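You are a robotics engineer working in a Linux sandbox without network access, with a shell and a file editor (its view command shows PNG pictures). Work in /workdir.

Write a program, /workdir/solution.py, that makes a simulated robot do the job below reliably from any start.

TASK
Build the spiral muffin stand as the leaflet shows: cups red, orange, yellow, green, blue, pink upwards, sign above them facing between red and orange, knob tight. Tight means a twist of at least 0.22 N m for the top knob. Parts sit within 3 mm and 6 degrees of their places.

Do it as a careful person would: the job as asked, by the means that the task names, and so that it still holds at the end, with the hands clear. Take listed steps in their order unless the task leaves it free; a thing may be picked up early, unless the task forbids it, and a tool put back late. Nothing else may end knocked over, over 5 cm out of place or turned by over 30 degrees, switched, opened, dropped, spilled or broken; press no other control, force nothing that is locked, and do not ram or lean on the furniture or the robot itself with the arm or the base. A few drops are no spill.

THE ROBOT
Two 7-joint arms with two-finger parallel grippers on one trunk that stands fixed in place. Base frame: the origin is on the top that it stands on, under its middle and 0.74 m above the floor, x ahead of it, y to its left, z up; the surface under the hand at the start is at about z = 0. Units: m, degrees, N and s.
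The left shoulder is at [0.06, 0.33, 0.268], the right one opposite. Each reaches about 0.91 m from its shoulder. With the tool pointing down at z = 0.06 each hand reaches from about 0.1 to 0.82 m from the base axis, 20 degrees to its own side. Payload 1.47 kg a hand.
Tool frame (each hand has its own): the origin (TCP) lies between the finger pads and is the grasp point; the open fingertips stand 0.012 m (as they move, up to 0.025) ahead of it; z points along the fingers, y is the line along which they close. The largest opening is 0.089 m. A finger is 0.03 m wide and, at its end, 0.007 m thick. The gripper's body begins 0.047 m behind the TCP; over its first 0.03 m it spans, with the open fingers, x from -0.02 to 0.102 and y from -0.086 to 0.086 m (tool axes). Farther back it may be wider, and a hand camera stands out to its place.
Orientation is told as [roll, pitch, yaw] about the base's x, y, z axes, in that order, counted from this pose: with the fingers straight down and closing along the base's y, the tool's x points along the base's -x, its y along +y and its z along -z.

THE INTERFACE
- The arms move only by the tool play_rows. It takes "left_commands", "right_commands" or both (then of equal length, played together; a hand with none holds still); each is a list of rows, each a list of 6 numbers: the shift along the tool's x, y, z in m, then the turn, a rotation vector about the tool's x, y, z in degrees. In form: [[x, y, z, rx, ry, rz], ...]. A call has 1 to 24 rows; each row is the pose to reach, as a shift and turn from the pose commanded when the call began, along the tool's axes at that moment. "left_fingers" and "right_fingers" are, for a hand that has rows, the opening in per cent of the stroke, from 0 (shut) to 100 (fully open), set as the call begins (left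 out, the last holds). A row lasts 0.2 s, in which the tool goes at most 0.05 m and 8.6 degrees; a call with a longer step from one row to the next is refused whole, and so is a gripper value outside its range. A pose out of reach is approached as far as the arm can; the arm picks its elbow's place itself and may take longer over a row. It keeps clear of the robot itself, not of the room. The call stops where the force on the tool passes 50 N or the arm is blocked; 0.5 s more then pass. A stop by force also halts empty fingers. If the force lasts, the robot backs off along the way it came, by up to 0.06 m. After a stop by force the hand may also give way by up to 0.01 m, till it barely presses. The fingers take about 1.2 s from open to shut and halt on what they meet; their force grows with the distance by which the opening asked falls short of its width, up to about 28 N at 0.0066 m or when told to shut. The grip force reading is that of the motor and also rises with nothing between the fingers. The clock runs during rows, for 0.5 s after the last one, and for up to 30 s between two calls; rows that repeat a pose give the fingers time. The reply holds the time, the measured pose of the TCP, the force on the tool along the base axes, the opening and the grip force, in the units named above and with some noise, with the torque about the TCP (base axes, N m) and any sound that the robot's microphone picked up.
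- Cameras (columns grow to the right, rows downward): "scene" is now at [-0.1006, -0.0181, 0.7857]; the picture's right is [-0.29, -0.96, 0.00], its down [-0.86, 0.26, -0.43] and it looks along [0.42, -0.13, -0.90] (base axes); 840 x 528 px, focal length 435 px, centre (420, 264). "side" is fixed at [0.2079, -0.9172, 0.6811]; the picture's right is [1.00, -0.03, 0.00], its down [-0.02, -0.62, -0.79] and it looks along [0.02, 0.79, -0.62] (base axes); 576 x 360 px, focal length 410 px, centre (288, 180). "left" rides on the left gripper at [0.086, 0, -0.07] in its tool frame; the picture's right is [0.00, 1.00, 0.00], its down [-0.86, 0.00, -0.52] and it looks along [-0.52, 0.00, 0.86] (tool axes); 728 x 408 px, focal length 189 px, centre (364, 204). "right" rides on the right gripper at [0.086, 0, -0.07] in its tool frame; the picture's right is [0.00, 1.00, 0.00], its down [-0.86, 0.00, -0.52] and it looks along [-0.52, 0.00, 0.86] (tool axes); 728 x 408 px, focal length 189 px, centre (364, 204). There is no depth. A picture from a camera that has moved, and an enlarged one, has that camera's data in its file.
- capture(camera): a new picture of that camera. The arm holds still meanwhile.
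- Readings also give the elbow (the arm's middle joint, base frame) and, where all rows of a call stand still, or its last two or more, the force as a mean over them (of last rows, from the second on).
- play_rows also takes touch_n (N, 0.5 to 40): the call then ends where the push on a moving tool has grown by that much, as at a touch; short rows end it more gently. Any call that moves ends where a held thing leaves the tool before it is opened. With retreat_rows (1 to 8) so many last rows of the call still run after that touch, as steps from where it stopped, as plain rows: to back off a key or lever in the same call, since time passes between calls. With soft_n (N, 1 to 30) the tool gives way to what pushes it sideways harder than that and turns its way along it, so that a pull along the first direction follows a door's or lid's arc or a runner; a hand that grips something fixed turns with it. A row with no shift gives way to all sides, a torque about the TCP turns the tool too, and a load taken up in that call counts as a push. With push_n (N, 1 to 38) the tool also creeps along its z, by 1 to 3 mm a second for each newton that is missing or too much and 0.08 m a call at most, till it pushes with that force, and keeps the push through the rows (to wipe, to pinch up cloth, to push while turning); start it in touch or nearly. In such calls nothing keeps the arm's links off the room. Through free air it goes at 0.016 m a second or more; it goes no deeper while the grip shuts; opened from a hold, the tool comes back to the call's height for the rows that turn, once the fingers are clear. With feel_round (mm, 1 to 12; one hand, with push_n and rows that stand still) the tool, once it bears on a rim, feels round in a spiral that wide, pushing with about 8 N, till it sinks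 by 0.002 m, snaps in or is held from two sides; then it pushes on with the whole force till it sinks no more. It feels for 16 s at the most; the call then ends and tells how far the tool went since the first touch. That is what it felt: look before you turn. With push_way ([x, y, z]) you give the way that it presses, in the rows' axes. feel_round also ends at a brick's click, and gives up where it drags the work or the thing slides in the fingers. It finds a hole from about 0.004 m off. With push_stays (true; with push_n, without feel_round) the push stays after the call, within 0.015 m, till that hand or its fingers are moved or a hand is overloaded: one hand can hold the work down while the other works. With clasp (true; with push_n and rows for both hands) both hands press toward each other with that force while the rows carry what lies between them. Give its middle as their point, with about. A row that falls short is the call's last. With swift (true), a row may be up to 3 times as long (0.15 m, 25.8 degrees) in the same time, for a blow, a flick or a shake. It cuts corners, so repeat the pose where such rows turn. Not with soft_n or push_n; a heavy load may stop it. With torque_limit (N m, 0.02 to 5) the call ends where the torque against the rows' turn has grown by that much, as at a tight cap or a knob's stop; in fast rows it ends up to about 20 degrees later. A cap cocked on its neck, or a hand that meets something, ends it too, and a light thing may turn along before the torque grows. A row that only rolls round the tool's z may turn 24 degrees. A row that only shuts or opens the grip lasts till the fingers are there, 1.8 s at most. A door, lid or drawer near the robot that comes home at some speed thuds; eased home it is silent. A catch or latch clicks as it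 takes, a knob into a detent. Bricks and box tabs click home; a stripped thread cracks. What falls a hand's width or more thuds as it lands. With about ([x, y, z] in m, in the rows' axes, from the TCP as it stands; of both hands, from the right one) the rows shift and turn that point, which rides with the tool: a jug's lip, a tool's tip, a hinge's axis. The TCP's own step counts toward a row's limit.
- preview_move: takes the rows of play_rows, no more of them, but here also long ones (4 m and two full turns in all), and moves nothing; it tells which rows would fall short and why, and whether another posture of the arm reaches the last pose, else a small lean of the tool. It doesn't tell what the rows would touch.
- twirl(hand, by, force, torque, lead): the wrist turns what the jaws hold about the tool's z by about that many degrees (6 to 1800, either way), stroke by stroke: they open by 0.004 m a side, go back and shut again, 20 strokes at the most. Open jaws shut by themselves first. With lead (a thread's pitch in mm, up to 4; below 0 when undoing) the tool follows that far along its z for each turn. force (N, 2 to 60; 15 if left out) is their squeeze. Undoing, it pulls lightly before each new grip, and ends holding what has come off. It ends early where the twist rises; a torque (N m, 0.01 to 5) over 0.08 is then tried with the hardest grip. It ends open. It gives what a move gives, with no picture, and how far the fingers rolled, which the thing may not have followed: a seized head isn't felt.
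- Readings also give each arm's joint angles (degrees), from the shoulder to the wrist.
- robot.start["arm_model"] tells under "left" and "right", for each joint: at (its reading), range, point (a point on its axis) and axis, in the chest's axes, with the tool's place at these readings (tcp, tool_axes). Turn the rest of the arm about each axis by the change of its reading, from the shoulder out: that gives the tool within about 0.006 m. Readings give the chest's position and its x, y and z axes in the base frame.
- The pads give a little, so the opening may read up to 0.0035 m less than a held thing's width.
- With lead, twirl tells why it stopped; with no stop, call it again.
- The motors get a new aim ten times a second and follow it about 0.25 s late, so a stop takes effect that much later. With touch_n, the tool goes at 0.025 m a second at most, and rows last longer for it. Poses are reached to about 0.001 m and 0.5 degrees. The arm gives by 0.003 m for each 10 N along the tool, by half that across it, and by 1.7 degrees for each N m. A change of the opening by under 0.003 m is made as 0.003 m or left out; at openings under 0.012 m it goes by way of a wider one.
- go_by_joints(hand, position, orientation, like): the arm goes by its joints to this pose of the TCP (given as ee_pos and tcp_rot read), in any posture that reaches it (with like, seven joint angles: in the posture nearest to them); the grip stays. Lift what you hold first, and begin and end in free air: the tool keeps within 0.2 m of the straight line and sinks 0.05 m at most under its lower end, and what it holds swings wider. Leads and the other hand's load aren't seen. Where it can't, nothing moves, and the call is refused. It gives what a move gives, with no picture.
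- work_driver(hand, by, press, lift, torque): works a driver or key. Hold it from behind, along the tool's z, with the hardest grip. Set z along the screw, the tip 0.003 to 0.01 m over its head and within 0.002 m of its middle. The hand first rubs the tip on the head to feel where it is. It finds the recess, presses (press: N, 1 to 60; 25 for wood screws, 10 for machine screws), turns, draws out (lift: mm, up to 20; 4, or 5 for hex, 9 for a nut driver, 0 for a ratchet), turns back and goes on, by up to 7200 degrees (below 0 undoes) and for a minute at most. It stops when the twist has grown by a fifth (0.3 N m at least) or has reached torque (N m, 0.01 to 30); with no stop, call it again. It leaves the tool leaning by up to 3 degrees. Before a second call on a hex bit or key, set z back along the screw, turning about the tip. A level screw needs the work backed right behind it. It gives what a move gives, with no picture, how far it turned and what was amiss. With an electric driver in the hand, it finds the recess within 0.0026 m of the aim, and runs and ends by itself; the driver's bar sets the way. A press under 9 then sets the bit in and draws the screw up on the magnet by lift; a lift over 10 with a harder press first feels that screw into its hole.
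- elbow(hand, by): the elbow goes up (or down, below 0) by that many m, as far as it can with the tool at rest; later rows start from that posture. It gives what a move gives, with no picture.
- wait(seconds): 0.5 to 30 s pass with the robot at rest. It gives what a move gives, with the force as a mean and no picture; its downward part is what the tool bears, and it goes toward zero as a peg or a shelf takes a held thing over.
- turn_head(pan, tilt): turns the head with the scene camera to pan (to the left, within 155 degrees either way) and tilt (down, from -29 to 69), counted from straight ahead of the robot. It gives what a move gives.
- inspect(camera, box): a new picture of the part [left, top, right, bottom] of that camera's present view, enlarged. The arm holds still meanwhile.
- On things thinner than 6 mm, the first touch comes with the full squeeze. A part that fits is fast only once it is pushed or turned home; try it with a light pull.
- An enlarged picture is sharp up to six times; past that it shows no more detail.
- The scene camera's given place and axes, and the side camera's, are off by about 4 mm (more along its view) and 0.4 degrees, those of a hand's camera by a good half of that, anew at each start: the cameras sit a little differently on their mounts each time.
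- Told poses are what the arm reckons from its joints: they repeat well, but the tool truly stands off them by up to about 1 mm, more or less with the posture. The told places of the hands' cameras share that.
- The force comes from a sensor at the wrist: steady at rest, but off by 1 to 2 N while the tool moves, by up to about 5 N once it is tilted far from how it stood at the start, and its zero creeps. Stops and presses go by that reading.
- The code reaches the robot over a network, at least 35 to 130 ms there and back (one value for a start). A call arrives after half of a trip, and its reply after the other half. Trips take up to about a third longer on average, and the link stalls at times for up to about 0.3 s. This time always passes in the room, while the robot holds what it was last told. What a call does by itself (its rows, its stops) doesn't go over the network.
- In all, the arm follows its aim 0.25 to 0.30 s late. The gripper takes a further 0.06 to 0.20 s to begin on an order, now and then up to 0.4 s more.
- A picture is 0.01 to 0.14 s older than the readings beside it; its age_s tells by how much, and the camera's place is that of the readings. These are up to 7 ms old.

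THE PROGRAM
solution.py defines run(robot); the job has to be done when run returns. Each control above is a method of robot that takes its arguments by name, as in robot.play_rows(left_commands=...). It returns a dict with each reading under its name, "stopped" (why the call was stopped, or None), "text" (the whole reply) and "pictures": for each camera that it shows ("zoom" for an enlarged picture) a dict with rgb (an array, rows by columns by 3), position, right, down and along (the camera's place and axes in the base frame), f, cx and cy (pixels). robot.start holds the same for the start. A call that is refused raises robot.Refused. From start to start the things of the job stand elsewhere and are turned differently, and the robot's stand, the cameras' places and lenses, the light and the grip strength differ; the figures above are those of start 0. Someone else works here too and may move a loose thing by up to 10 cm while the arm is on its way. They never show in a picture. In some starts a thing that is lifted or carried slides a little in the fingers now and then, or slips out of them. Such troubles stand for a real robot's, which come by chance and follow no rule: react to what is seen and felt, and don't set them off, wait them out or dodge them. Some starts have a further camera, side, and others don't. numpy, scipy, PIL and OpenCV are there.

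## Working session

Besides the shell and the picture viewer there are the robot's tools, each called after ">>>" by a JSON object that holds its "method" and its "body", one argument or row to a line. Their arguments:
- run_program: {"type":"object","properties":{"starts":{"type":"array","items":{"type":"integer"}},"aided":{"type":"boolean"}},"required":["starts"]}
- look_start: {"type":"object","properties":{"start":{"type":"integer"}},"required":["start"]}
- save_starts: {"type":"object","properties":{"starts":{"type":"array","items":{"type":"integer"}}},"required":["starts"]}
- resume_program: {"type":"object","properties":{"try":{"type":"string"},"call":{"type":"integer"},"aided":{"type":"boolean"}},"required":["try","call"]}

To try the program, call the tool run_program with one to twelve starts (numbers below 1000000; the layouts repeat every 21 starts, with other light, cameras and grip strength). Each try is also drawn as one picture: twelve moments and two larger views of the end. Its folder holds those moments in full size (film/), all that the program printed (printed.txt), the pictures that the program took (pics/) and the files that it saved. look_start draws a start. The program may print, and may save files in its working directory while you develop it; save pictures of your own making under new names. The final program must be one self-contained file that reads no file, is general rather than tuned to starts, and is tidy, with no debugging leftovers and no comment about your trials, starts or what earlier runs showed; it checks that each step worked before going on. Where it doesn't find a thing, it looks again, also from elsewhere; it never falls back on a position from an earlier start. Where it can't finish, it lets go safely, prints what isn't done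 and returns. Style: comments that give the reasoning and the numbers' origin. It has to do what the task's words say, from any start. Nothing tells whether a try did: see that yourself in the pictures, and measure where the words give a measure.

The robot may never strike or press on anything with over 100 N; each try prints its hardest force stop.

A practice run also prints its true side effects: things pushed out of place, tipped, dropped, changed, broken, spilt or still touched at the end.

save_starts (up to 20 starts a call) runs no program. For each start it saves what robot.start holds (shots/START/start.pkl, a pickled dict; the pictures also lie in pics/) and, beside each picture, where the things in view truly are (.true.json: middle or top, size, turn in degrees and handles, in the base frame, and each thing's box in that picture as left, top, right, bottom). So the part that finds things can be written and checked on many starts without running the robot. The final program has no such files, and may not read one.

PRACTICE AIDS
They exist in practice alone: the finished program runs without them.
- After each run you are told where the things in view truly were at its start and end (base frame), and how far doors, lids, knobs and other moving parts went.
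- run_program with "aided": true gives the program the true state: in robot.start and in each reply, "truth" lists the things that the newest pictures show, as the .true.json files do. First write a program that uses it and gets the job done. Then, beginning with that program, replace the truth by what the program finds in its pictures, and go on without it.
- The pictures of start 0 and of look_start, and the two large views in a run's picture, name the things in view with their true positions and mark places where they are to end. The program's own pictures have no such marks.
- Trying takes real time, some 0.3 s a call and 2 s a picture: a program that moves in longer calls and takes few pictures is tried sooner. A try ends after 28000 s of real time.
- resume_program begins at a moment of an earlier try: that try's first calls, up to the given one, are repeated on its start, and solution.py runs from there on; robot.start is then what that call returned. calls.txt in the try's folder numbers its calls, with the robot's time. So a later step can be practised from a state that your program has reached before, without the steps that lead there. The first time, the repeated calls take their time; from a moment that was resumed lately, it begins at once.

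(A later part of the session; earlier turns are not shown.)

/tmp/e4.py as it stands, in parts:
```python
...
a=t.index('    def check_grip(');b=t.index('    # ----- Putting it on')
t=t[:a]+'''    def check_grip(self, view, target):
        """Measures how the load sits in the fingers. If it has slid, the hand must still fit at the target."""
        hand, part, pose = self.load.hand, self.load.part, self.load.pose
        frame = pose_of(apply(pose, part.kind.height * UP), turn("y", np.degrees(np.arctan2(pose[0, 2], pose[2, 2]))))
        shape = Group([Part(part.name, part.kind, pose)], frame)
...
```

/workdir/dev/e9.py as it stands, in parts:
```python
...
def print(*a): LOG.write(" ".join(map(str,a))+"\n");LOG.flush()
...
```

>>> {"method": "run_program", "body": {
  "starts": [1,23,25,10,12,27,28,29]
}}

```text
start 1: the program ran to its end; ended at 984 s after 696 calls; force stops 0; side effects: none; picture: runs/027_start1/film.png
truly, at the start (base frame, m): stand foot middle [0.207, 0.255, 0.122], turned -89.0 degrees; thick collar middle [0.41, 0.411, 0.009], turned -94.0 degrees; stand arm middle [0.086, 0.437, 0.013], turned -168.0 degrees; red muffin cup middle [0.258, -0.02, 0.014], turned -79.0 degrees; stand arm middle [0.032, 0.184, 0.013], turned -134.0 degrees; orange muffin cup middle [0.383, 0.537, 0.014], turned -88.0 degrees; stand arm middle [0.333, 0.339, 0.013], turned 81.0 degrees; yellow muffin cup middle [0.356, -0.044, 0.014], turned -83.0 degrees; stand arm middle [0.318, -0.125, 0.013], turned -166.0 degrees; green muffin cup middle [0.109, 0.544, 0.014], turned -96.0 degrees; stand arm middle [0.447, 0.034, 0.013], turned -60.0 degrees; blue muffin cup middle [0.086, 0.065, 0.014], turned -102.0 degrees; stand arm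 middle [0.205, 0.073, 0.013], turned -163.0 degrees; pink muffin cup middle [0.284, 0.486, 0.014], turned -109.0 degrees; name sign middle [0.376, 0.171, 0.013], turned -132.0 degrees; thin collar middle [0.395, 0.296, 0.004], turned 159.0 degrees
truly, at the end (base frame, m): stand foot middle [0.207, 0.255, 0.122], turned -89.0 degrees; thick collar middle [0.207, 0.255, 0.031], turned 31.0 degrees; stand arm middle [0.243, 0.235, 0.104], turned -29.0 degrees; red muffin cup middle [0.258, -0.02, 0.014], turned -79.0 degrees; stand arm middle [0.49, 0.049, 0.014], turned -70.0 degrees; orange muffin cup middle [0.383, 0.537, 0.014], turned -88.0 degrees; stand arm middle [0.243, 0.276, 0.13], turned 31.0 degrees; yellow muffin cup middle [0.356, -0.044, 0.014], turned -83.0 degrees; stand arm middle [0.207, 0.297, 0.156], turned 90.0 degrees; green muffin cup middle [0.109, 0.544, 0.014], turned -96.0 degrees; stand arm middle [0.172, 0.234, 0.053], turned -149.0 degrees; blue muffin cup middle [0.086, 0.065, 0.014], turned -102.0 degrees; stand arm middle [0.208, 0.214, 0.079], turned -89.0 degrees; pink muffin cup middle [0.284, 0.486, 0.014], turned -109.0 degrees; name sign middle [0.376, 0.171, 0.013], turned -132.0 degrees; thin collar middle [0.395, 0.296, 0.004], turned 159.0 degrees
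Gave up: the arm is not to be seen. Not done: arm, red cup, orange cup, yellow cup, green cup, blue cup, pink cup, sign, thin collar, knob.

start 23: the program ran to its end; ended at 1378 s after 881 calls; force stops 0; side effects: none; picture: runs/027_start23/film.png
truly, at the start (base frame, m): stand foot middle [0.267, -0.195, 0.122], turned -94.0 degrees; thick collar middle [0.521, -0.289, 0.009], turned 164.0 degrees; stand arm middle [0.076, 0.095, 0.013], turned 159.0 degrees; red muffin cup middle [0.311, -0.532, 0.014], turned -86.0 degrees; stand arm middle [0.286, -0.024, 0.013], turned -106.0 degrees; orange muffin cup middle [0.456, 0.045, 0.014], turned -70.0 degrees; stand arm middle [0.24, 0.185, 0.013], turned -178.0 degrees; yellow muffin cup middle [0.519, -0.416, 0.014], turned -37.0 degrees; stand arm middle [0.208, -0.383, 0.013], turned -160.0 degrees; green muffin cup middle [0.203, 0.041, 0.014], turned -106.0 degrees; stand arm middle [0.083, -0.197, 0.013], turned 134.0 degrees; blue muffin cup middle [0.086, -0.468, 0.014], turned -110.0 degrees; stand arm middle [0.459, -0.15, 0.013], turned 117.0 degrees; pink muffin cup middle [0.358, 0.128, 0.014], turned -104.0 degrees; name sign middle [0.339, -0.37, 0.013], turned -64.0 degrees; thin collar middle [0.353, -0.046, 0.004], turned 100.0 degrees
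truly, at the end (base frame, m): stand foot middle [0.268, -0.194, 0.122], turned -94.0 degrees; thick collar middle [0.268, -0.195, 0.031], turned -153.0 degrees; stand arm middle [0.27, -0.153, 0.105], turned 87.0 degrees; red muffin cup middle [0.338, -0.242, 0.061], turned -166.0 degrees; stand arm middle [0.302, -0.217, 0.053], turned -33.0 degrees; orange muffin cup middle [0.343, -0.157, 0.087], turned -89.0 degrees; stand arm middle [0.305, -0.176, 0.079], turned 27.0 degrees; yellow muffin cup middle [0.273, -0.11, 0.113], turned 20.0 degrees; stand arm middle [0.23, -0.213, 0.156], turned -154.0 degrees; green muffin cup middle [0.197, -0.147, 0.138], turned -77.0 degrees; stand arm middle [0.265, -0.236, 0.182], turned -94.0 degrees; blue muffin cup middle [0.191, -0.232, 0.164], turned 67.0 degrees; stand arm middle [0.233, -0.172, 0.13], turned 146.0 degrees; pink muffin cup middle [0.262, -0.28, 0.19], turned -109.0 degrees; name sign middle [0.269, -0.194, 0.208], turned 86.0 degrees; thin collar middle [0.268, -0.194, 0.224], turned 86.0 degrees
The muffin stand is built.

start 25: the program ran to its end; ended at 262 s after 256 calls; force stops 0; side effects: none; picture: runs/027_start25/film.png
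truly, at the start (base frame, m): stand foot middle [0.287, 0.136, 0.122], turned -88.0 degrees; thick collar middle [0.192, 0.287, 0.009], turned -58.0 degrees; stand arm middle [0.127, -0.001, 0.013], turned 110.0 degrees; red muffin cup middle [0.303, -0.206, 0.014], turned -101.0 degrees; stand arm middle [0.457, 0.252, 0.013], turned 98.0 degrees; orange muffin cup middle [0.452, 0.419, 0.014], turned 89.0 degrees; stand arm middle [0.45, 0.109, 0.013], turned -20.0 degrees; yellow muffin cup middle [0.527, -0.187, 0.014], turned 62.0 degrees; stand arm middle [0.225, -0.079, 0.013], turned -50.0 degrees; green muffin cup middle [0.281, 0.281, 0.014], turned -54.0 degrees; stand arm middle [0.145, -0.205, 0.013], turned -108.0 degrees; blue muffin cup middle [0.223, -0.193, 0.014], turned -90.0 degrees; stand arm middle [0.091, 0.175, 0.013], turned 24.0 degrees; pink muffin cup middle [0.368, 0.414, 0.014], turned -72.0 degrees; name sign middle [0.506, -0.068, 0.013], turned -134.0 degrees; thin collar middle [0.435, 0.025, 0.004], turned -117.0 degrees
truly, at the end (base frame, m): stand foot middle [0.287, 0.136, 0.122], turned -88.0 degrees; thick collar middle [0.192, 0.287, 0.009], turned -58.0 degrees; stand arm middle [0.127, -0.001, 0.013], turned 110.0 degrees; red muffin cup middle [0.303, -0.206, 0.014], turned -101.0 degrees; stand arm middle [0.457, 0.252, 0.013], turned 98.0 degrees; orange muffin cup middle [0.452, 0.419, 0.014], turned 89.0 degrees; stand arm middle [0.45, 0.109, 0.013], turned -20.0 degrees; yellow muffin cup middle [0.527, -0.187, 0.014], turned 62.0 degrees; stand arm middle [0.225, -0.079, 0.013], turned -50.0 degrees; green muffin cup middle [0.281, 0.281, 0.014], turned -54.0 degrees; stand arm middle [0.145, -0.205,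 0.013], turned -108.0 degrees; blue muffin cup middle [0.223, -0.193, 0.014], turned -90.0 degrees; stand arm middle [0.091, 0.175, 0.013], turned 24.0 degrees; pink muffin cup middle [0.368, 0.414, 0.014], turned -72.0 degrees; name sign middle [0.506, -0.068, 0.013], turned -134.0 degrees; thin collar middle [0.435, 0.025, 0.004], turned -117.0 degrees
Gave up: the views of the post do not agree. Not done: thick collar, arm, arm, arm, arm, arm, arm, red cup, orange cup, yellow cup, green cup, blue cup, pink cup, sign, thin collar, knob.

start 10: the program ran to its end; ended at 1628 s after 1072 calls; force stops 0; side effects: none; picture: runs/027_start10/film.png
truly, at the start (base frame, m): stand foot middle [0.259, 0.234, 0.122], turned -88.0 degrees; thick collar middle [0.298, 0.375, 0.009], turned -120.0 degrees; stand arm middle [0.15, 0.447, 0.013], turned -107.0 degrees; red muffin cup middle [0.308, -0.094, 0.014], turned -108.0 degrees; stand arm middle [0.429, 0.156, 0.013], turned 93.0 degrees; orange muffin cup middle [0.396, 0.436, 0.014], turned 105.0 degrees; stand arm middle [0.183, 0.565, 0.013], turned 166.0 degrees; yellow muffin cup middle [0.414, -0.12, 0.014], turned -71.0 degrees; stand arm middle [0.126, 0.058, 0.013], turned 18.0 degrees; green muffin cup middle [0.225, 0.492, 0.014], turned -90.0 degrees; stand arm middle [0.259, 0.031, 0.013], turned -110.0 degrees; blue muffin cup middle [0.173, -0.122, 0.014], turned -98.0 degrees; stand arm middle [0.609, 0.116, 0.013], turned -58.0 degrees; pink muffin cup middle [0.305, 0.506, 0.014], turned -88.0 degrees; name sign middle [0.445, -0.005, 0.013], turned -89.0 degrees; thin collar middle [0.379, 0.303, 0.004], turned -153.0 degrees
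truly, at the end (base frame, m): stand foot middle [0.259, 0.234, 0.122], turned -88.0 degrees; thick collar middle [0.259, 0.234, 0.031], turned -87.0 degrees; stand arm middle [0.257, 0.276, 0.155], turned 92.0 degrees; red muffin cup middle [0.188, 0.189, 0.061], turned -106.0 degrees; stand arm middle [0.294, 0.257, 0.13], turned 33.0 degrees; orange muffin cup middle [0.263, 0.15, 0.087], turned 122.0 degrees; stand arm middle [0.296, 0.215, 0.104], turned -27.0 degrees; yellow muffin cup middle [0.334, 0.196, 0.112], turned -143.0 degrees; stand arm middle [0.222, 0.254, 0.181], turned 152.0 degrees; green muffin cup middle [0.33, 0.28, 0.138], turned -87.0 degrees; stand arm middle [0.224, 0.212, 0.053], turned -147.0 degrees; blue muffin cup middle [0.256, 0.319, 0.163], turned -36.0 degrees; stand arm middle [0.261, 0.193, 0.079], turned -87.0 degrees; pink muffin cup middle [0.184, 0.274, 0.188], turned -87.0 degrees; name sign middle [0.258, 0.233, 0.208], turned -28.0 degrees; thin collar middle [0.259, 0.234, 0.225], turned -148.0 degrees
Gave up: the knob is not to be seen. Not done: knob.

start 12: the program ran to its end; ended at 51 s after 55 calls; force stops 0; side effects: none; picture: runs/027_start12/film.png
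truly, at the start (base frame, m): stand foot middle [0.146, 0.014, 0.122], turned 90.0 degrees; thick collar middle [0.286, 0.105, 0.009], turned 99.0 degrees; stand arm middle [0.21, 0.189, 0.013], turned 110.0 degrees; red muffin cup middle [0.315, -0.341, 0.014], turned -25.0 degrees; stand arm middle [0.063, 0.213, 0.013], turned -151.0 degrees; orange muffin cup middle [0.403, 0.345, 0.014], turned 56.0 degrees; stand arm middle [0.434, 0.189, 0.013], turned 97.0 degrees; yellow muffin cup middle [0.528, -0.224, 0.014], turned -91.0 degrees; stand arm middle [0.185, -0.397, 0.013], turned 139.0 degrees; green muffin cup middle [0.314, 0.189, 0.014], turned -91.0 degrees; stand arm middle [0.272, -0.17, 0.013], turned -118.0 degrees; blue muffin cup middle [0.169, -0.197, 0.014], turned -66.0 degrees; stand arm middle [0.29, -0.006, 0.013], turned 60.0 degrees; pink muffin cup middle [0.276, 0.311, 0.014], turned -65.0 degrees; name sign middle [0.467, -0.087, 0.013], turned -86.0 degrees; thin collar middle [0.461, -0.174, 0.004], turned 162.0 degrees
truly, at the end (base frame, m): stand foot middle [0.146, 0.014, 0.122], turned 90.0 degrees; thick collar middle [0.286, 0.105, 0.009], turned 99.0 degrees; stand arm middle [0.21, 0.189, 0.013], turned 110.0 degrees; red muffin cup middle [0.315, -0.341, 0.014], turned -25.0 degrees; stand arm middle [0.063, 0.213, 0.013], turned -151.0 degrees; orange muffin cup middle [0.403, 0.345, 0.014], turned 56.0 degrees; stand arm middle [0.434, 0.189, 0.013], turned 97.0 degrees; yellow muffin cup middle [0.528, -0.224, 0.014], turned -91.0 degrees; stand arm middle [0.185, -0.397, 0.013], turned 139.0 degrees; green muffin cup middle [0.314, 0.189, 0.014], turned -91.0 degrees; stand arm middle [0.272, -0.17, 0.013],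 turned -118.0 degrees; blue muffin cup middle [0.169, -0.197, 0.014], turned -66.0 degrees; stand arm middle [0.29, -0.006, 0.013], turned 60.0 degrees; pink muffin cup middle [0.276, 0.311, 0.014], turned -65.0 degrees; name sign middle [0.467, -0.087, 0.013], turned -86.0 degrees; thin collar middle [0.461, -0.174, 0.004], turned 162.0 degrees
Gave up: the left camera can't get round the post. Not done: thick collar, arm, arm, arm, arm, arm, arm, red cup, orange cup, yellow cup, green cup, blue cup, pink cup, sign, thin collar, knob.

start 27: the program ran to its end; ended at 1443 s after 894 calls; force stops 0; side effects: none; picture: runs/027_start27/film.png
truly, at the start (base frame, m): stand foot middle [0.229, 0.098, 0.122], turned 175.0 degrees; thick collar middle [0.052, 0.217, 0.009], turned 4.0 degrees; stand arm middle [0.254, 0.242, 0.013], turned 175.0 degrees; red muffin cup middle [0.309, -0.19, 0.014], turned -101.0 degrees; stand arm middle [0.488, 0.256, 0.013], turned -49.0 degrees; orange muffin cup middle [0.439, 0.41, 0.014], turned 70.0 degrees; stand arm middle [0.395, 0.238, 0.013], turned 90.0 degrees; yellow muffin cup middle [0.417, -0.26, 0.014], turned 61.0 degrees; stand arm middle [0.144, -0.07, 0.013], turned 140.0 degrees; green muffin cup middle [0.18, 0.391, 0.014], turned -60.0 degrees; stand arm middle [0.111, -0.198, 0.013], turned -149.0 degrees; blue muffin cup middle [0.222, -0.182, 0.014], turned -104.0 degrees; stand arm middle [0.292, -0.056, 0.013], turned 148.0 degrees; pink muffin cup middle [0.328, 0.423, 0.014], turned 99.0 degrees; name sign middle [0.427, -0.127, 0.013], turned -101.0 degrees; thin collar middle [0.427, 0.041, 0.004], turned 104.0 degrees
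truly, at the end (base frame, m): stand foot middle [0.229, 0.098, 0.122], turned 176.0 degrees; thick collar middle [0.229, 0.098, 0.031], turned 176.0 degrees; stand arm middle [0.206, 0.063, 0.053], turned -124.0 degrees; red muffin cup middle [0.182, 0.027, 0.061], turned 133.0 degrees; stand arm middle [0.252, 0.132, 0.13], turned 56.0 degrees; orange muffin cup middle [0.267, 0.022, 0.087], turned 79.0 degrees; stand arm middle [0.247, 0.061, 0.079], turned -64.0 degrees; yellow muffin cup middle [0.313, 0.092, 0.113], turned 11.0 degrees; stand arm middle [0.211, 0.135, 0.156], turned 115.0 degrees; green muffin cup middle [0.276, 0.169, 0.138], turned -63.0 degrees; stand arm middle [0.188, 0.101, 0.182], turned 175.0 degrees; blue muffin cup middle [0.192, 0.175, 0.164], turned 161.0 degrees; stand arm middle [0.27, 0.095, 0.105], turned -4.0 degrees; pink muffin cup middle [0.144, 0.104, 0.19], turned 4.0 degrees; name sign middle [0.229, 0.096, 0.208], turned -5.0 degrees; thin collar middle [0.229, 0.097, 0.224], turned 115.0 degrees
The muffin stand is built.

start 28: the program ran to its end; ended at 1454 s after 1018 calls; force stops 0; side effects: none; picture: runs/027_start28/film.png
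truly, at the start (base frame, m): stand foot middle [0.29, 0.2, 0.122], turned -90.0 degrees; thick collar middle [0.482, 0.161, 0.009], turned -81.0 degrees; stand arm middle [0.134, 0.427, 0.013], turned 175.0 degrees; red muffin cup middle [0.307, -0.145, 0.014], turned -90.0 degrees; stand arm middle [0.178, 0.334, 0.013], turned -164.0 degrees; orange muffin cup middle [0.43, 0.486, 0.014], turned -52.0 degrees; stand arm middle [0.443, 0.254, 0.013], turned -58.0 degrees; yellow muffin cup middle [0.413, -0.021, 0.014], turned -108.0 degrees; stand arm middle [0.113, 0.207, 0.013], turned 78.0 degrees; green muffin cup middle [0.154, 0.501, 0.014], turned -101.0 degrees; stand arm middle [0.176, 0.022, 0.013], turned -55.0 degrees; blue muffin cup middle [0.091, -0.085, 0.014], turned -99.0 degrees; stand arm middle [0.286, 0.03, 0.013], turned -80.0 degrees; pink muffin cup middle [0.332, 0.461, 0.014], turned -76.0 degrees; name sign middle [0.533, 0.083, 0.013], turned 40.0 degrees; thin collar middle [0.339, 0.585, 0.004], turned 25.0 degrees
truly, at the end (base frame, m): stand foot middle [0.29, 0.2, 0.122], turned -90.0 degrees; thick collar middle [0.29, 0.2, 0.031], turned 30.0 degrees; stand arm middle [0.254, 0.179, 0.181], turned -150.0 degrees; red muffin cup middle [0.291, 0.116, 0.061], turned 14.0 degrees; stand arm middle [0.29, 0.159, 0.053], turned -89.0 degrees; orange muffin cup middle [0.364, 0.159, 0.087], turned -126.0 degrees; stand arm middle [0.253, 0.22, 0.155], turned 151.0 degrees; yellow muffin cup middle [0.362, 0.244, 0.112], turned -32.0 degrees; stand arm middle [0.289, 0.242, 0.13], turned 91.0 degrees; green muffin cup middle [0.288, 0.285, 0.138], turned -160.0 degrees; stand arm middle [0.325, 0.221, 0.104], turned 31.0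 degrees; blue muffin cup middle [0.216, 0.242, 0.163], turned -84.0 degrees; stand arm middle [0.326, 0.18, 0.079], turned -29.0 degrees; pink muffin cup middle [0.216, 0.157, 0.188], turned 148.0 degrees; name sign middle [0.29, 0.199, 0.208], turned 30.0 degrees; thin collar middle [0.289, 0.2, 0.225], turned -30.0 degrees
Gave up: the knob is not to be seen. Not done: knob.

start 29: the program ran to its end; ended at 1121 s after 789 calls; force stops 0; side effects: none; picture: runs/027_start29/film.png
truly, at the start (base frame, m): stand foot middle [0.29, -0.1, 0.122], turned -90.0 degrees; thick collar middle [0.409, 0.077, 0.009], turned 101.0 degrees; stand arm middle [0.269, 0.088, 0.013], turned 117.0 degrees; red muffin cup middle [0.312, -0.403, 0.014], turned 0.0 degrees; stand arm middle [0.446, -0.038, 0.013], turned -104.0 degrees; orange muffin cup middle [0.443, 0.22, 0.014], turned -17.0 degrees; stand arm middle [0.05, 0.116, 0.013], turned -147.0 degrees; yellow muffin cup middle [0.41, -0.419, 0.014], turned -99.0 degrees; stand arm middle [0.087, -0.496, 0.013], turned -30.0 degrees; green muffin cup middle [0.182, 0.209, 0.014], turned -71.0 degrees; stand arm middle [0.201, -0.277, 0.013], turned -95.0 degrees; blue muffin cup middle [0.223, -0.411, 0.014], turned -98.0 degrees; stand arm middle [0.288, -0.277, 0.013], turned -72.0 degrees; pink muffin cup middle [0.325, 0.205, 0.014], turned -97.0 degrees; name sign middle [0.448, -0.296, 0.013], turned -91.0 degrees; thin collar middle [0.168, -0.158, 0.004], turned 62.0 degrees
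truly, at the end (base frame, m): stand foot middle [0.29, -0.1, 0.122], turned -90.0 degrees; thick collar middle [0.29, -0.1, 0.031], turned 90.0 degrees; stand arm middle [0.326, -0.079, 0.078], turned 30.0 degrees; red muffin cup middle [0.364, -0.142, 0.061], turned -15.0 degrees; stand arm middle [0.254, -0.121, 0.155], turned -150.0 degrees; orange muffin cup middle [0.363, -0.058, 0.086], turned -137.0 degrees; stand arm middle [0.326, -0.121, 0.053], turned -30.0 degrees; yellow muffin cup middle [0.29, -0.015, 0.112], turned -39.0 degrees; stand arm middle [0.29, -0.142, 0.181], turned -90.0 degrees; green muffin cup middle [0.216, -0.058, 0.137], turned 94.0 degrees; stand arm middle [0.29, -0.059, 0.104], turned 90.0 degrees; blue muffin cup middle [0.217, -0.143, 0.163], turned -172.0 degrees; stand arm middle [0.254, -0.08, 0.13], turned 150.0 degrees; pink muffin cup middle [0.29, -0.185, 0.188], turned -156.0 degrees; name sign middle [0.291, -0.1, 0.208], turned 90.0 degrees; thin collar middle [0.181, -0.134, 0.004], turned 61.0 degrees
Gave up: no hand can take the thin collar to its place. Not done: thin collar, knob.
```

```bash
cd /workdir; for s in 1 25 10 12 28 29 23 27; do echo "=== $s"; grep -h "TROUBLE\|STOP\|SOUND\|END\|missing \['" runs/027_start$s/log.txt | cut -c1-140 | head -14; done
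```

```text
=== 1
  50.3 #50 TROUBLE the right camera can't get round the post
 569.7 #420 TROUBLE something is in the way of the arm
 637.1 #465 TROUBLE something is in the way of the arm
 712.3 #518 TROUBLE the arm has missed the post
 778.5 #561    STOP play_rows stopped in row 4 (left hand): the held thing left the tool; the commanded pose is now the measured one
 778.5 #561 TROUBLE the arm slipped out of the fingers
 853.5 #613 stock 10 views; missing ['arm'] errors []
 876.7 #627 TROUBLE the arm is not to be seen
 953.5 #677 stock 10 views; missing ['arm'] errors []
 974.3 #691 TROUBLE the arm is not to be seen
 984.3 #696 END real 1133 s
=== 25
  60.7 #66 TROUBLE the views of the post do not agree
  98.2 #103 TROUBLE the views of the post do not agree
 136.4 #140 TROUBLE the views of the post do not agree
 176.8 #177 TROUBLE the views of the post do not agree
 214.4 #214 TROUBLE the views of the post do not agree
 251.9 #251 TROUBLE the views of the post do not agree
 261.7 #256 END real 264 s
=== 10
1320.2 #816    STOP twirl the grip shut on nothing
1322.3 #817    STOP twirl the jaws are shut, and hold nothing
1324.5 #818    STOP twirl the jaws are shut, and hold nothing
1326.7 #819    STOP twirl the jaws are shut, and hold nothing
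1328.8 #820    STOP twirl the jaws are shut, and hold nothing
1328.8 #820 TROUBLE the knob does not get tight
1392.9 #874 stock 10 views; missing ['knob'] errors []
1392.9 #874 TROUBLE the knob is not to be seen
1450.2 #923 stock 10 views; missing ['knob'] errors []
1450.2 #923 TROUBLE the knob is not to be seen
1509.1 #972 stock 10 views; missing ['knob'] errors []
1509.1 #972 TROUBLE the knob is not to be seen
1566.0 #1021 stock 10 views; missing ['knob'] errors []
1566.0 #1021 TROUBLE the knob is not to be seen
=== 12
  32.7 #32 TROUBLE the stand has been moved
  39.1 #39 TROUBLE the left camera can't get round the post
  40.5 #42 TROUBLE the left camera can't get round the post
  41.8 #45 TROUBLE the left camera can't get round the post
  43.0 #48 TROUBLE the left camera can't get round the post
  44.2 #51 TROUBLE the left camera can't get round the post
  51.3 #55 END real 57 s
=== 28
1150.0 #761    STOP twirl the grip shut on nothing
1152.1 #762    STOP twirl the jaws are shut, and hold nothing
1154.2 #763    STOP twirl the jaws are shut, and hold nothing
1156.3 #764    STOP twirl the jaws are shut, and hold nothing
1158.4 #765    STOP twirl the jaws are shut, and hold nothing
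1158.4 #765 TROUBLE the knob does not get tight
1223.0 #820 stock 10 views; missing ['knob'] errors []
1223.0 #820 TROUBLE the knob is not to be seen
1278.6 #869 stock 10 views; missing ['knob'] errors []
1278.6 #869 TROUBLE the knob is not to be seen
1336.0 #918 stock 10 views; missing ['knob'] errors []
1336.0 #918 TROUBLE the knob is not to be seen
1394.0 #967 stock 10 views; missing ['knob'] errors []
1394.0 #967 TROUBLE the knob is not to be seen
=== 29
1022.6 #723    STOP go_by_joints stopped (right hand): the held thing left the tool; the commanded pose is now the measured one
1022.6 #723 TROUBLE the right arm was stopped on its way: stopped (right hand): the held thing left the tool; the commanded pose is now the 
1042.8 #738 TROUBLE no hand can take the thin collar to its place
1061.0 #750 TROUBLE no hand can take the thin collar to its place
1079.3 #762 TROUBLE no hand can take the thin collar to its place
1096.9 #774 TROUBLE no hand can take the thin collar to its place
1114.4 #786 TROUBLE no hand can take the thin collar to its place
1121.4 #789 END real 1299 s
=== 23
 962.0 #696 TROUBLE the sign has missed the post
1080.7 #784 TROUBLE the thin collar is not where it was seen
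1371.3 #875    STOP twirl the twist at the wrist rose to the torque asked for
1378.4 #881 END real 1797 s
=== 27
 123.0 #92 TROUBLE the left hand can't get down to its place
 191.4 #125 TROUBLE the thick collar is not where it was seen
 389.5 #243    STOP go_by_joints stopped (right hand): the held thing left the tool; the commanded pose is now the measured one
 389.5 #243 TROUBLE the right arm was stopped on its way: stopped (right hand): the held thing left the tool; the commanded pose is now the 
1433.5 #886    STOP twirl the twist at the wrist rose to the torque asked for
1442.7 #894 END real 1964 s
```

```bash
cd /workdir; echo == 10; grep -A40 "PLAN knob" runs/027_start10/log.txt | grep -v route | cut -c1-170 | head -18; echo == 28; grep -A40 "PLAN knob" runs/027_start28/log.txt | grep -v route| cut -c1-170 | head -14; echo == 23;  grep -A40 "PLAN knob" runs/027_start23/log.txt | grep -v route| cut -c1-170 | head -14; echo == 25; grep "calib" runs/027_start25/log.txt | head -3; echo == 12; grep -v route runs/027_start12/log.txt | head -14; echo == 1; grep -v "route\|  run\|feel\|swing" runs/027_start1/log.txt | awk '$1>520 && $1<800' | cut -c1-150; cat dev/fits.py
```

```text
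== 10
1132.0 #784 PLAN knob right 1.696 <359.0 95.7 0.0 y0.0 l0.0> grasp [0 0 -1]
1144.3 #790    swing off right [-28 -2 10 82 -5 101 40] [-32 -2 14 82 -4 102 40]
1148.9 #796 locate knob <358.5 96.4 0.0 y-150.0 l0.0> 0.8696 moved [0.08 -0.80 0.00 mm 0.00 0.00 0.00] 
1152.2 #798 locate knob <358.4 96.4 0.0 y-150.0 l0.0> 0.7456 moved [0.06 -0.08 0.00 mm 0.00 0.00 0.00] 
1156.6 #800 gripped 0.0335 27.8 [0.1 0.1 0.1] off [-0.50 0.16 0.29 mm 0.30 -0.20 0.10]
1167.5 #809 in hand knob [0.28 1.17 0.31 mm 0.00 0.02 -0.00] 0.7172 0.0333 
1170.7 #811 in hand knob [0.00 -0.10 0.28 mm 0.00 2.01 -0.00] 0.6655 0.0333 
1170.7 #811 line up knob [1.09 1.01 -1.27 mm 0.00 0.00 -0.05] 0.8086 0.7468
1174.9 #814   run 0.2421 [0.3 0.9 -0.9] [0.11 -0.03 0] touch
1174.9 #814 knob touches <259.2 233.6 242.1 y-147.7 l0.1>
1241.9 #815 twirl None [0.2587 0.2333 0.2809] 960
1320.2 #816    STOP twirl the grip shut on nothing
1320.2 #816 twirl the grip shut on nothing [0.2606 0.2337 0.2885] 796
1322.3 #817    STOP twirl the jaws are shut, and hold nothing
1322.3 #817 twirl the jaws are shut, and hold nothing [0.2607 0.2337 0.2885] 0
1324.5 #818    STOP twirl the jaws are shut, and hold nothing
1324.5 #818 twirl the jaws are shut, and hold nothing [0.2607 0.2337 0.2885] 0
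1326.7 #819    STOP twirl the jaws are shut, and hold nothing
== 28
 983.1 #729 PLAN knob right 1.516 <382.3 57.4 0.0 y0.0 l0.0> grasp [0 0 -1]
 994.4 #736    swing off right [-18 -2 27 95 -3 88 75] [-23 -3 31 95 -2 88 75]
 996.4 #737    swing off right [1 3 35 108 -4 70 99] [-8 4 43 108 -4 71 99]
 998.9 #742 locate knob <382.6 57.5 0.0 y-105.0 l0.0> 0.8348 moved [-0.12 0.31 0.00 mm 0.00 0.00 0.00] 
1001.5 #744 locate knob <382.6 57.4 0.0 y-105.0 l0.0> 0.693 moved [0.07 0.05 0.00 mm 0.00 0.00 0.00] 
1006.6 #746 gripped 0.0337 21.9 [-0.2 0.1 0.4] off [-0.25 -0.36 0.09 mm 0.20 -0.30 -0.20]
1014.3 #754 in hand knob [-0.06 0.86 0.11 mm 0.00 0.10 -0.00] 0.7664 0.0337 
1017.4 #756 in hand knob [0.11 0.00 0.23 mm -0.00 1.93 0.00] 0.8362 0.0337 
1017.4 #756 line up knob [-0.12 -1.96 -1.39 mm 0.00 0.00 0.81] 0.8338 0.7034
1021.5 #759   run 0.2435 [0 -0.1 1.6] [-0.04 -0.05 -0.06] touch
1021.5 #759 knob touches <287.5 201.5 243.5 y-89.1 l0.2>
1084.8 #760 twirl None [0.2892 0.1991 0.2823] 940
1150.0 #761    STOP twirl the grip shut on nothing
1150.0 #761 twirl the grip shut on nothing [0.2894 0.1991 0.2896] 670
== 23
1154.6 #839 PLAN knob right 1.924 <456.1 -282.3 0.0 y0.0 l0.0> grasp [0 0 -1]
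1162.3 #844    swing off left [-15 -2 -3 58 4 124 57] [8 -2 -24 58 3 124 58]
1173.8 #854 locate knob <454.7 -282.6 0.0 y-90.0 l0.0> 0.8761 moved [0.25 -1.33 0.00 mm 0.00 0.00 0.00] 
1176.4 #856 locate knob <454.9 -282.4 0.0 y-90.0 l0.0> 0.7168 moved [-0.17 0.14 0.00 mm 0.00 0.00 0.00] 
1180.8 #858 gripped 0.0336 28.1 [-1 0.6 0.1] off [0.04 -0.62 0.29 mm -0.20 0.20 -0.10]
1190.0 #867 in hand knob [-0.67 -1.12 -0.23 mm -0.00 0.07 0.00] 0.699 0.0336 
1193.2 #869 in hand knob [-0.22 0.00 -1.26 mm -0.00 0.22 0.00] 0.7167 0.0336 
1193.2 #869 line up knob [1.47 -0.07 -1.12 mm 0.00 0.00 0.21] 0.8366 0.775
1197.4 #872   run 0.238 [0 0.2 0.1] [-0.15 -0.09 0.02] 
1197.4 #872 knob touches <268.8 -195.2 238.0 y-33.9 l0.1>
1261.6 #873 twirl None [0.2664 -0.1941 0.273] 970
1325.1 #874 twirl None [0.2674 -0.1949 0.2684] 900
1371.3 #875    STOP twirl the twist at the wrist rose to the torque asked for
1371.3 #875 twirl the twist at the wrist rose to the torque asked for [0.2675 -0.1948 0.2666] 363
== 25
  32.2 #34 calibrate left <287.0 136.3 0.0 y-29.1 l0.0> [976.28 932.34 892.29 mm 0.94 0.90 0.92] [-0.84 1.22 2.53 mm -0.06 0.11 0.28]
  60.7 #66 calibrate right <285.8 137.9 0.0 y-28.3 l0.0> [918.23 820.51 924.63 mm 0.94 0.17 0.77] [0.65 1.54 0.96 mm 0.09 0.42 -0.50]
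  98.2 #103 calibrate right <286.0 137.9 0.0 y-28.3 l0.0> [918.23 844.80 912.52 mm 0.96 0.21 0.90] [0.63 1.51 0.91 mm 0.07 0.43 -0.48]
== 12
  13.1 #10    swing off right [-90 -20 0 55 0 145 0] [-86 -20 -2 54 -1 145 2]
  19.6 #16    watch left 0.5449 0.5482 1 [0.006 -0.003]
  32.7 #32    watch scene 0.08691 0.3709 0.7225 [-0.151 -0.055]
  32.7 #32 TROUBLE the stand has been moved
  39.1 #38    watch left 0.2041 0.2511 0.2914 [-0.04 0.128]
  39.1 #39 TROUBLE the left camera can't get round the post
  40.5 #41    watch left 0.2216 0.2556 0.3119 [-0.04 0.13]
  40.5 #42 TROUBLE the left camera can't get round the post
  41.8 #44    watch left 0.2216 0.2536 0.3119 [-0.04 0.13]
  41.8 #45 TROUBLE the left camera can't get round the post
  43.0 #47    watch left 0.2211 0.2515 0.3119 [-0.04 0.13]
  43.0 #48 TROUBLE the left camera can't get round the post
  44.2 #50    watch left 0.2228 0.2526 0.3119 [-0.04 0.13]
  44.2 #51 TROUBLE the left camera can't get round the post
== 1
 527.9 #391 seat arm [-0.15 0.07 -0.57 mm 0.00 0.61 -0.83] 0.6211 
 530.0 #392 PLAN arm left 5.041 <62.2 214.3 0.0 y-134.0 l0.0> grasp [0.1069 -0.6063 -0.788]
 550.9 #407 locate arm <60.8 214.1 0.0 y-134.1 l0.0> 0.8708 moved [1.06 -0.83 0.00 mm 0.00 0.00 -0.07] 
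 553.2 #409 locate arm <60.9 214.2 0.0 y-134.2 l0.0> 0.845 moved [-0.12 -0.02 0.00 mm 0.00 0.00 -0.15] 
 557.5 #411 gripped 0.0295 27.6 [0.1 0.4 0.3] off [0.19 -0.17 0.46 mm 0.01 -0.20 0.15]
 566.9 #419 in hand arm [0.06 -0.45 -0.19 mm -0.02 0.03 -0.00] 0.7031 0.0295 
 569.7 #420 TROUBLE something is in the way of the arm
 600.3 #442 stock 2 views; missing [] errors []
 600.3 #442 PLAN arm left 1.728 <479.3 161.9 0.0 y-121.3 l0.0> grasp [0.1069 -0.6063 -0.788]
 621.5 #453 locate arm <478.3 159.4 0.0 y-121.9 l0.0> 0.7967 moved [2.71 0.39 0.00 mm 0.00 0.00 -0.59] 
 623.8 #455 locate arm <478.5 159.1 0.0 y-122.0 l0.0> 0.7748 moved [0.14 0.33 0.00 mm 0.00 0.00 -0.15] 
 628.0 #457 gripped 0.0295 28 [0.3 0.4 0.2] off [0.42 -0.37 0.16 mm 0.10 -0.00 -0.00]
 634.4 #464 in hand arm [0.14 0.34 -0.79 mm 0.01 -0.07 -0.06] 0.6369 0.0295 
 637.1 #465 TROUBLE something is in the way of the arm
 670.8 #491 stock 2 views; missing [] errors []
 670.8 #491 PLAN arm left 1.663 <478.9 -40.1 0.0 y-61.0 l0.0> grasp [0.3957 -0.4716 -0.788]
 690.9 #502 locate arm <476.8 -42.1 0.0 y-61.5 l0.0> 0.8406 moved [0.74 -2.82 0.00 mm 0.00 0.00 -0.52] 
 693.8 #504 locate arm <477.0 -41.8 0.0 y-61.6 l0.0> 0.8634 moved [-0.16 0.38 0.00 mm 0.00 0.00 -0.09] 
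 698.0 #506 gripped 0.0295 27.6 [0 -0.1 1.2] off [-0.71 0.08 -0.36 mm 0.14 -0.10 0.05]
 704.6 #513 in hand arm [0.01 0.12 -0.41 mm -0.02 0.13 -0.04] 0.7542 0.0295 
 707.7 #515 in hand arm [0.17 -0.16 -0.58 mm 0.05 -15.60 -0.36] 0.6689 0.0293 
 707.7 #515 line up arm [1.59 1.44 -0.31 mm 0.00 0.00 0.02] 0.8844 0.8765
 712.3 #518 TROUBLE the arm has missed the post
 747.8 #544 stock 2 views; missing [] errors []
 747.8 #544 PLAN arm left 2.071 <519.6 77.4 0.0 y-123.0 l0.0> grasp [0.4716 -0.3957 -0.788]
 769.7 #556 locate arm <519.8 79.3 0.0 y-123.4 l0.0> 0.8522 moved [-1.66 -0.85 0.00 mm 0.00 0.00 -0.40] 
 772.7 #558 locate arm <520.2 79.6 0.0 y-123.4 l0.0> 0.8772 moved [-0.50 0.12 0.00 mm 0.00 0.00 0.00] 
 776.9 #560 gripped 0.0295 27.6 [0.5 0.2 1.1] off [-0.29 0.13 0.45 mm 0.09 0.10 -0.01]
 778.5 #561    STOP play_rows stopped in row 4 (left hand): the held thing left the tool; the commanded pose is now the measured one
 778.5 #561 TROUBLE the arm slipped out of the fingers
import sys,glob,cv2,numpy as np
d=sys.argv[1];d=d if '/' in d else sorted(glob.glob(f'/workdir/runs/{d}*'))[-1]
F=sorted(glob.glob(d+'/fit*.jpg'))
if len(sys.argv)>2: F=[f for f in F if int(f[-7:-4]) in eval(sys.argv[2])]
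c=2 if len(F)<=4 else 3 if len(F)<=12 else 4 if len(F)<=24 else 6
w=min(728,1820//c);h=w*408//728
ims=[cv2.resize(cv2.imread(f),(w,h),interpolation=cv2.INTER_AREA) for f in F]
while len(ims)%c: ims.append(ims[0]*0)
cv2.imwrite('/tmp/a.png',np.vstack([np.hstack(ims[i:i+c]) for i in range(0,len(ims),c)]))
```

```bash
cd /workdir; python - <<'EOF'
import glob,pickle,cv2,numpy as np
ims=[]
for s in (10,28,23):
    for f in sorted(glob.glob(f'/workdir/runs/027_start{s}/fit*.pkl')):
        t=pickle.load(open(f,'rb'))['tag']
        if t=='line up knob':
            n=int(f[-7:-4]);print(s,n);ims+=[cv2.imread(f[:-7]+'%03d.jpg'%k) for k in (n-2,n-1,n)]
ims=[cv2.resize(i,(606,340),interpolation=cv2.INTER_AREA) for i in ims]
cv2.imwrite('/tmp/a.png',np.vstack([np.hstack(ims[i:i+3]) for i in range(0,9,3)]))
EOF
```

```text
10 137
28 129
23 141
```

View /tmp/a.png

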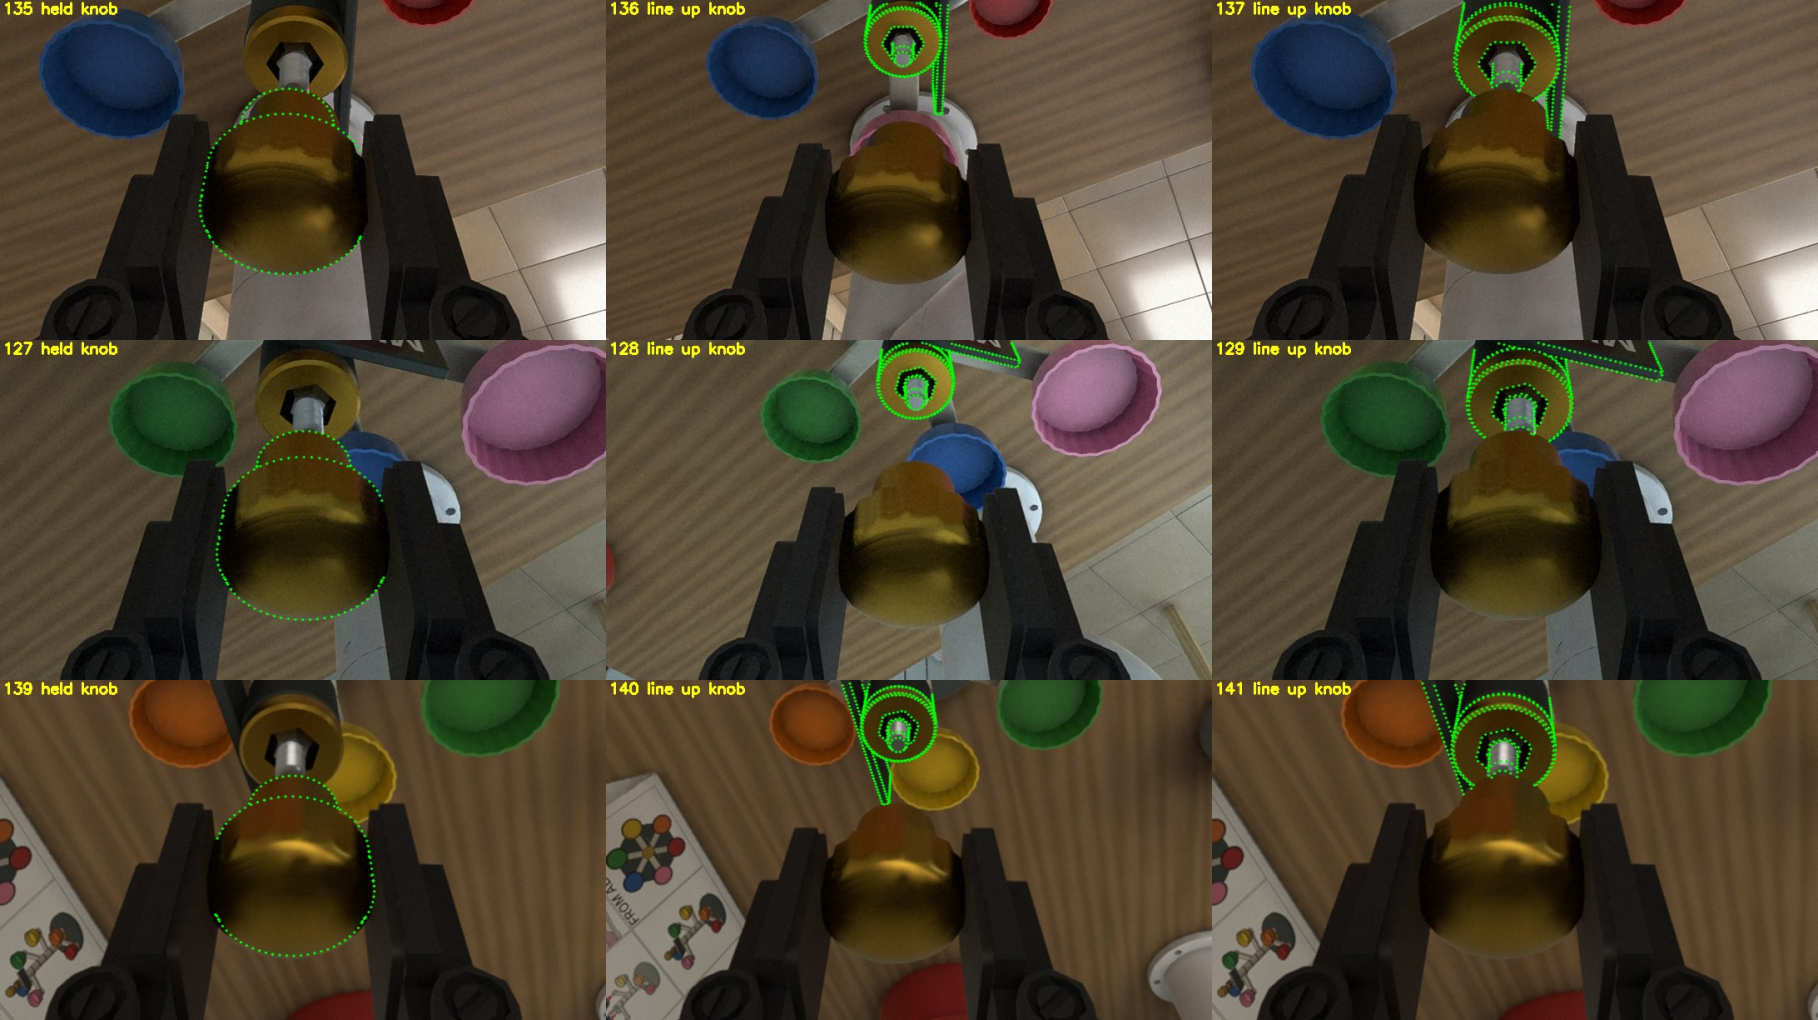

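```bash
cd /workdir; ls runs/027_start10/film; grep -n "twirl" runs/027_start10/calls.txt | cut -c1-300 | head -3; tail -5 runs/027_start10/printed.txt; grep -rn "knob" runs/027_start10/*.txt | grep -v "log.txt" | cut -c1-300 | head
```

```text
00_0s.png
01_622s.png
02_1112s.png
03_1377s.png
04_1434s.png
05_1471s.png
06_1517s.png
07_1550s.png
08_1574s.png
09_1597s.png
10_1613s.png
11_1628s.png
813:813 1241.9 s twirl
814:814 1320.2 s twirl
815:815 1322.3 s twirl
Gave up: the knob is not to be seen. Not done: knob.
runs/027_start10/printed.txt:1:Gave up: the knob is not to be seen. Not done: knob.
```

View /workdir/runs/027_start10/film.png

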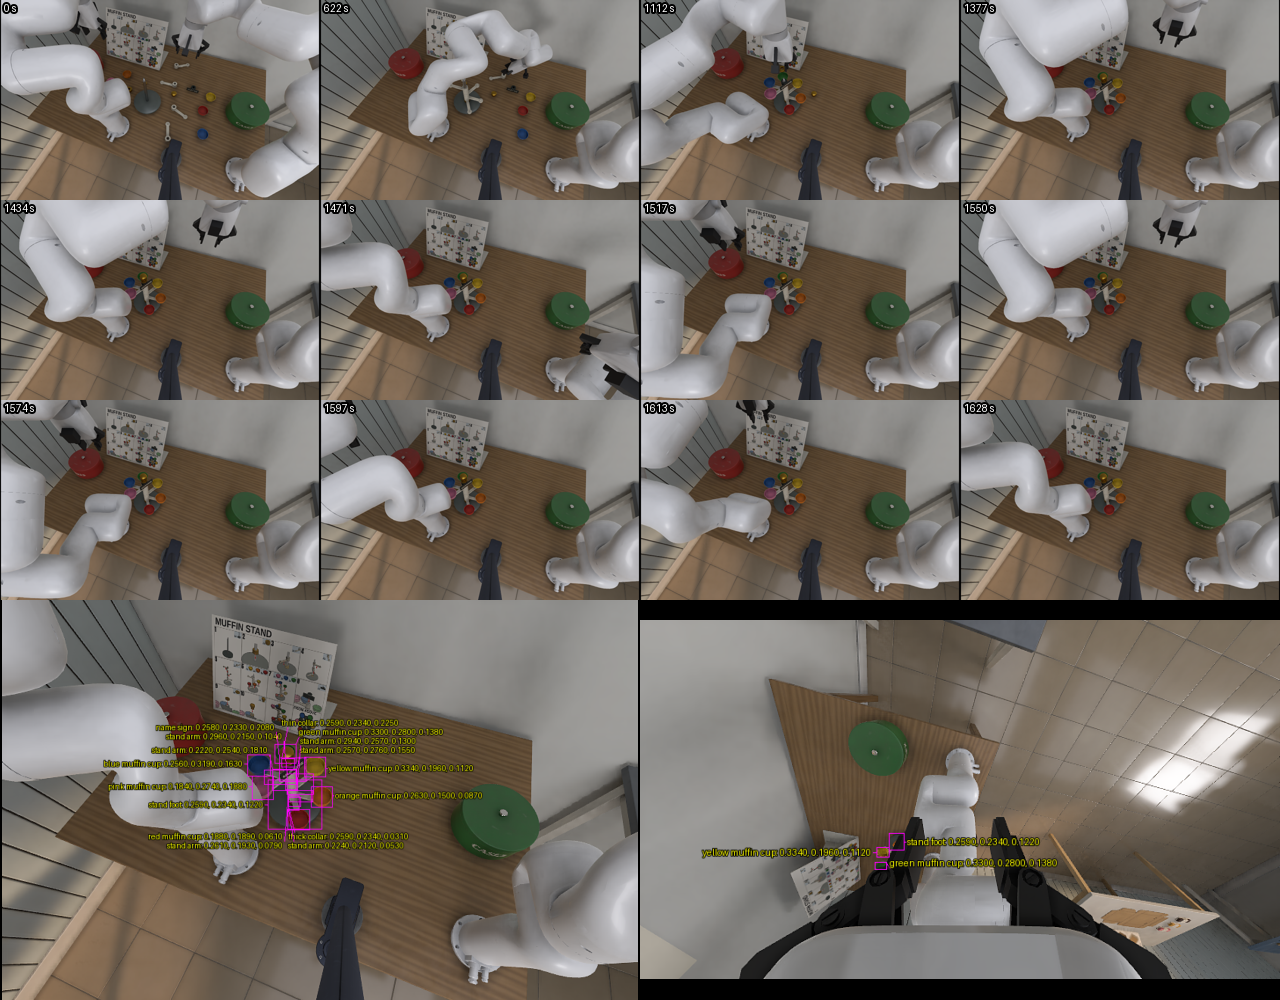

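```bash
cd /workdir; cat > dev/tags.py <<'EOF'
import sys,glob,pickle
d=sorted(glob.glob(f'/workdir/runs/{sys.argv[1]}'))[-1]
print(' '.join('%d:%s'%(int(f[-7:-4]),pickle.load(open(f,'rb'))['tag'].replace(' ','_')) for f in sorted(glob.glob(d+'/fit*.pkl'))[eval(sys.argv[2]) if len(sys.argv)>2 else slice(None)]))
EOF
python dev/tags.py 027_start1 "slice(-22,None)"; python dev/tags.py 027_start12; python dev/tags.py 027_start25 "slice(0,8)"; grep "route" runs/027_start1/log.txt | awk '$1>555 && $1<570'; sed -n '/#420 TROUBLE/,+3p' runs/027_start1/log.txt | cut -c1-200
```

```text
53:locate_arm 54:held_arm 55:held_arm 57:line_up_arm 58:seat_arm 59:locate_arm 60:locate_arm 61:held_arm 64:locate_arm 65:locate_arm 66:held_arm 69:locate_arm 70:locate_arm 71:held_arm 72:held_arm 74:line_up_arm 77:locate_arm 78:locate_arm 89:seat_arm 90:seat_arm 101:seat_arm 102:seat_arm
1:watch 2:watch 3:watch 4:watch 5:watch 6:watch 7:watch
1:watch 7:calibrate 8:watch 14:calibrate 15:watch 21:calibrate 22:watch 28:calibrate
 558.9 #412 route left [[125, -90, -82, 164, -45, 100, 80], [153, -94, -65, 147, -31, 104, 99], [71, -45, 0, 138, -25, 116, -43]]
 560.9 #413 route left [[150, -86, -65, 148, -28, 100, 93], [71, -45, 0, 138, -25, 116, -43]]
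 569.7 #420 TROUBLE something is in the way of the arm
 571.5 #421 route left [[69, -45, 1, 139, -25, 115, -45], [33, 41, -15, 84, 8, 95, -5]]
 580.1 #427   run 0.0003717 [0.1 0.2 1] [-0.08 0.02 0.05] touch
 582.6 #429 route left [[31, 40, -13, 84, 7, 94, -4], [38, 39, -1, 63, 25, 100, -11], [-12, -65, -10, 130, -10, 99, 0]]
```

```bash
cd /workdir; python - <<'EOF'
import cv2,numpy as np
L=[(1,61),(1,71),(1,72),(1,78),(1,79),(1,80),(12,2),(25,13),(25,14)]
ims=[cv2.resize(cv2.imread(f'/workdir/runs/027_start{s}/fit%03d.jpg'%n),(606,340),interpolation=cv2.INTER_AREA) for s,n in L]
cv2.imwrite('/tmp/a.png',np.vstack([np.hstack(ims[i:i+3]) for i in range(0,9,3)]))
EOF
```

```text
(no output)
```

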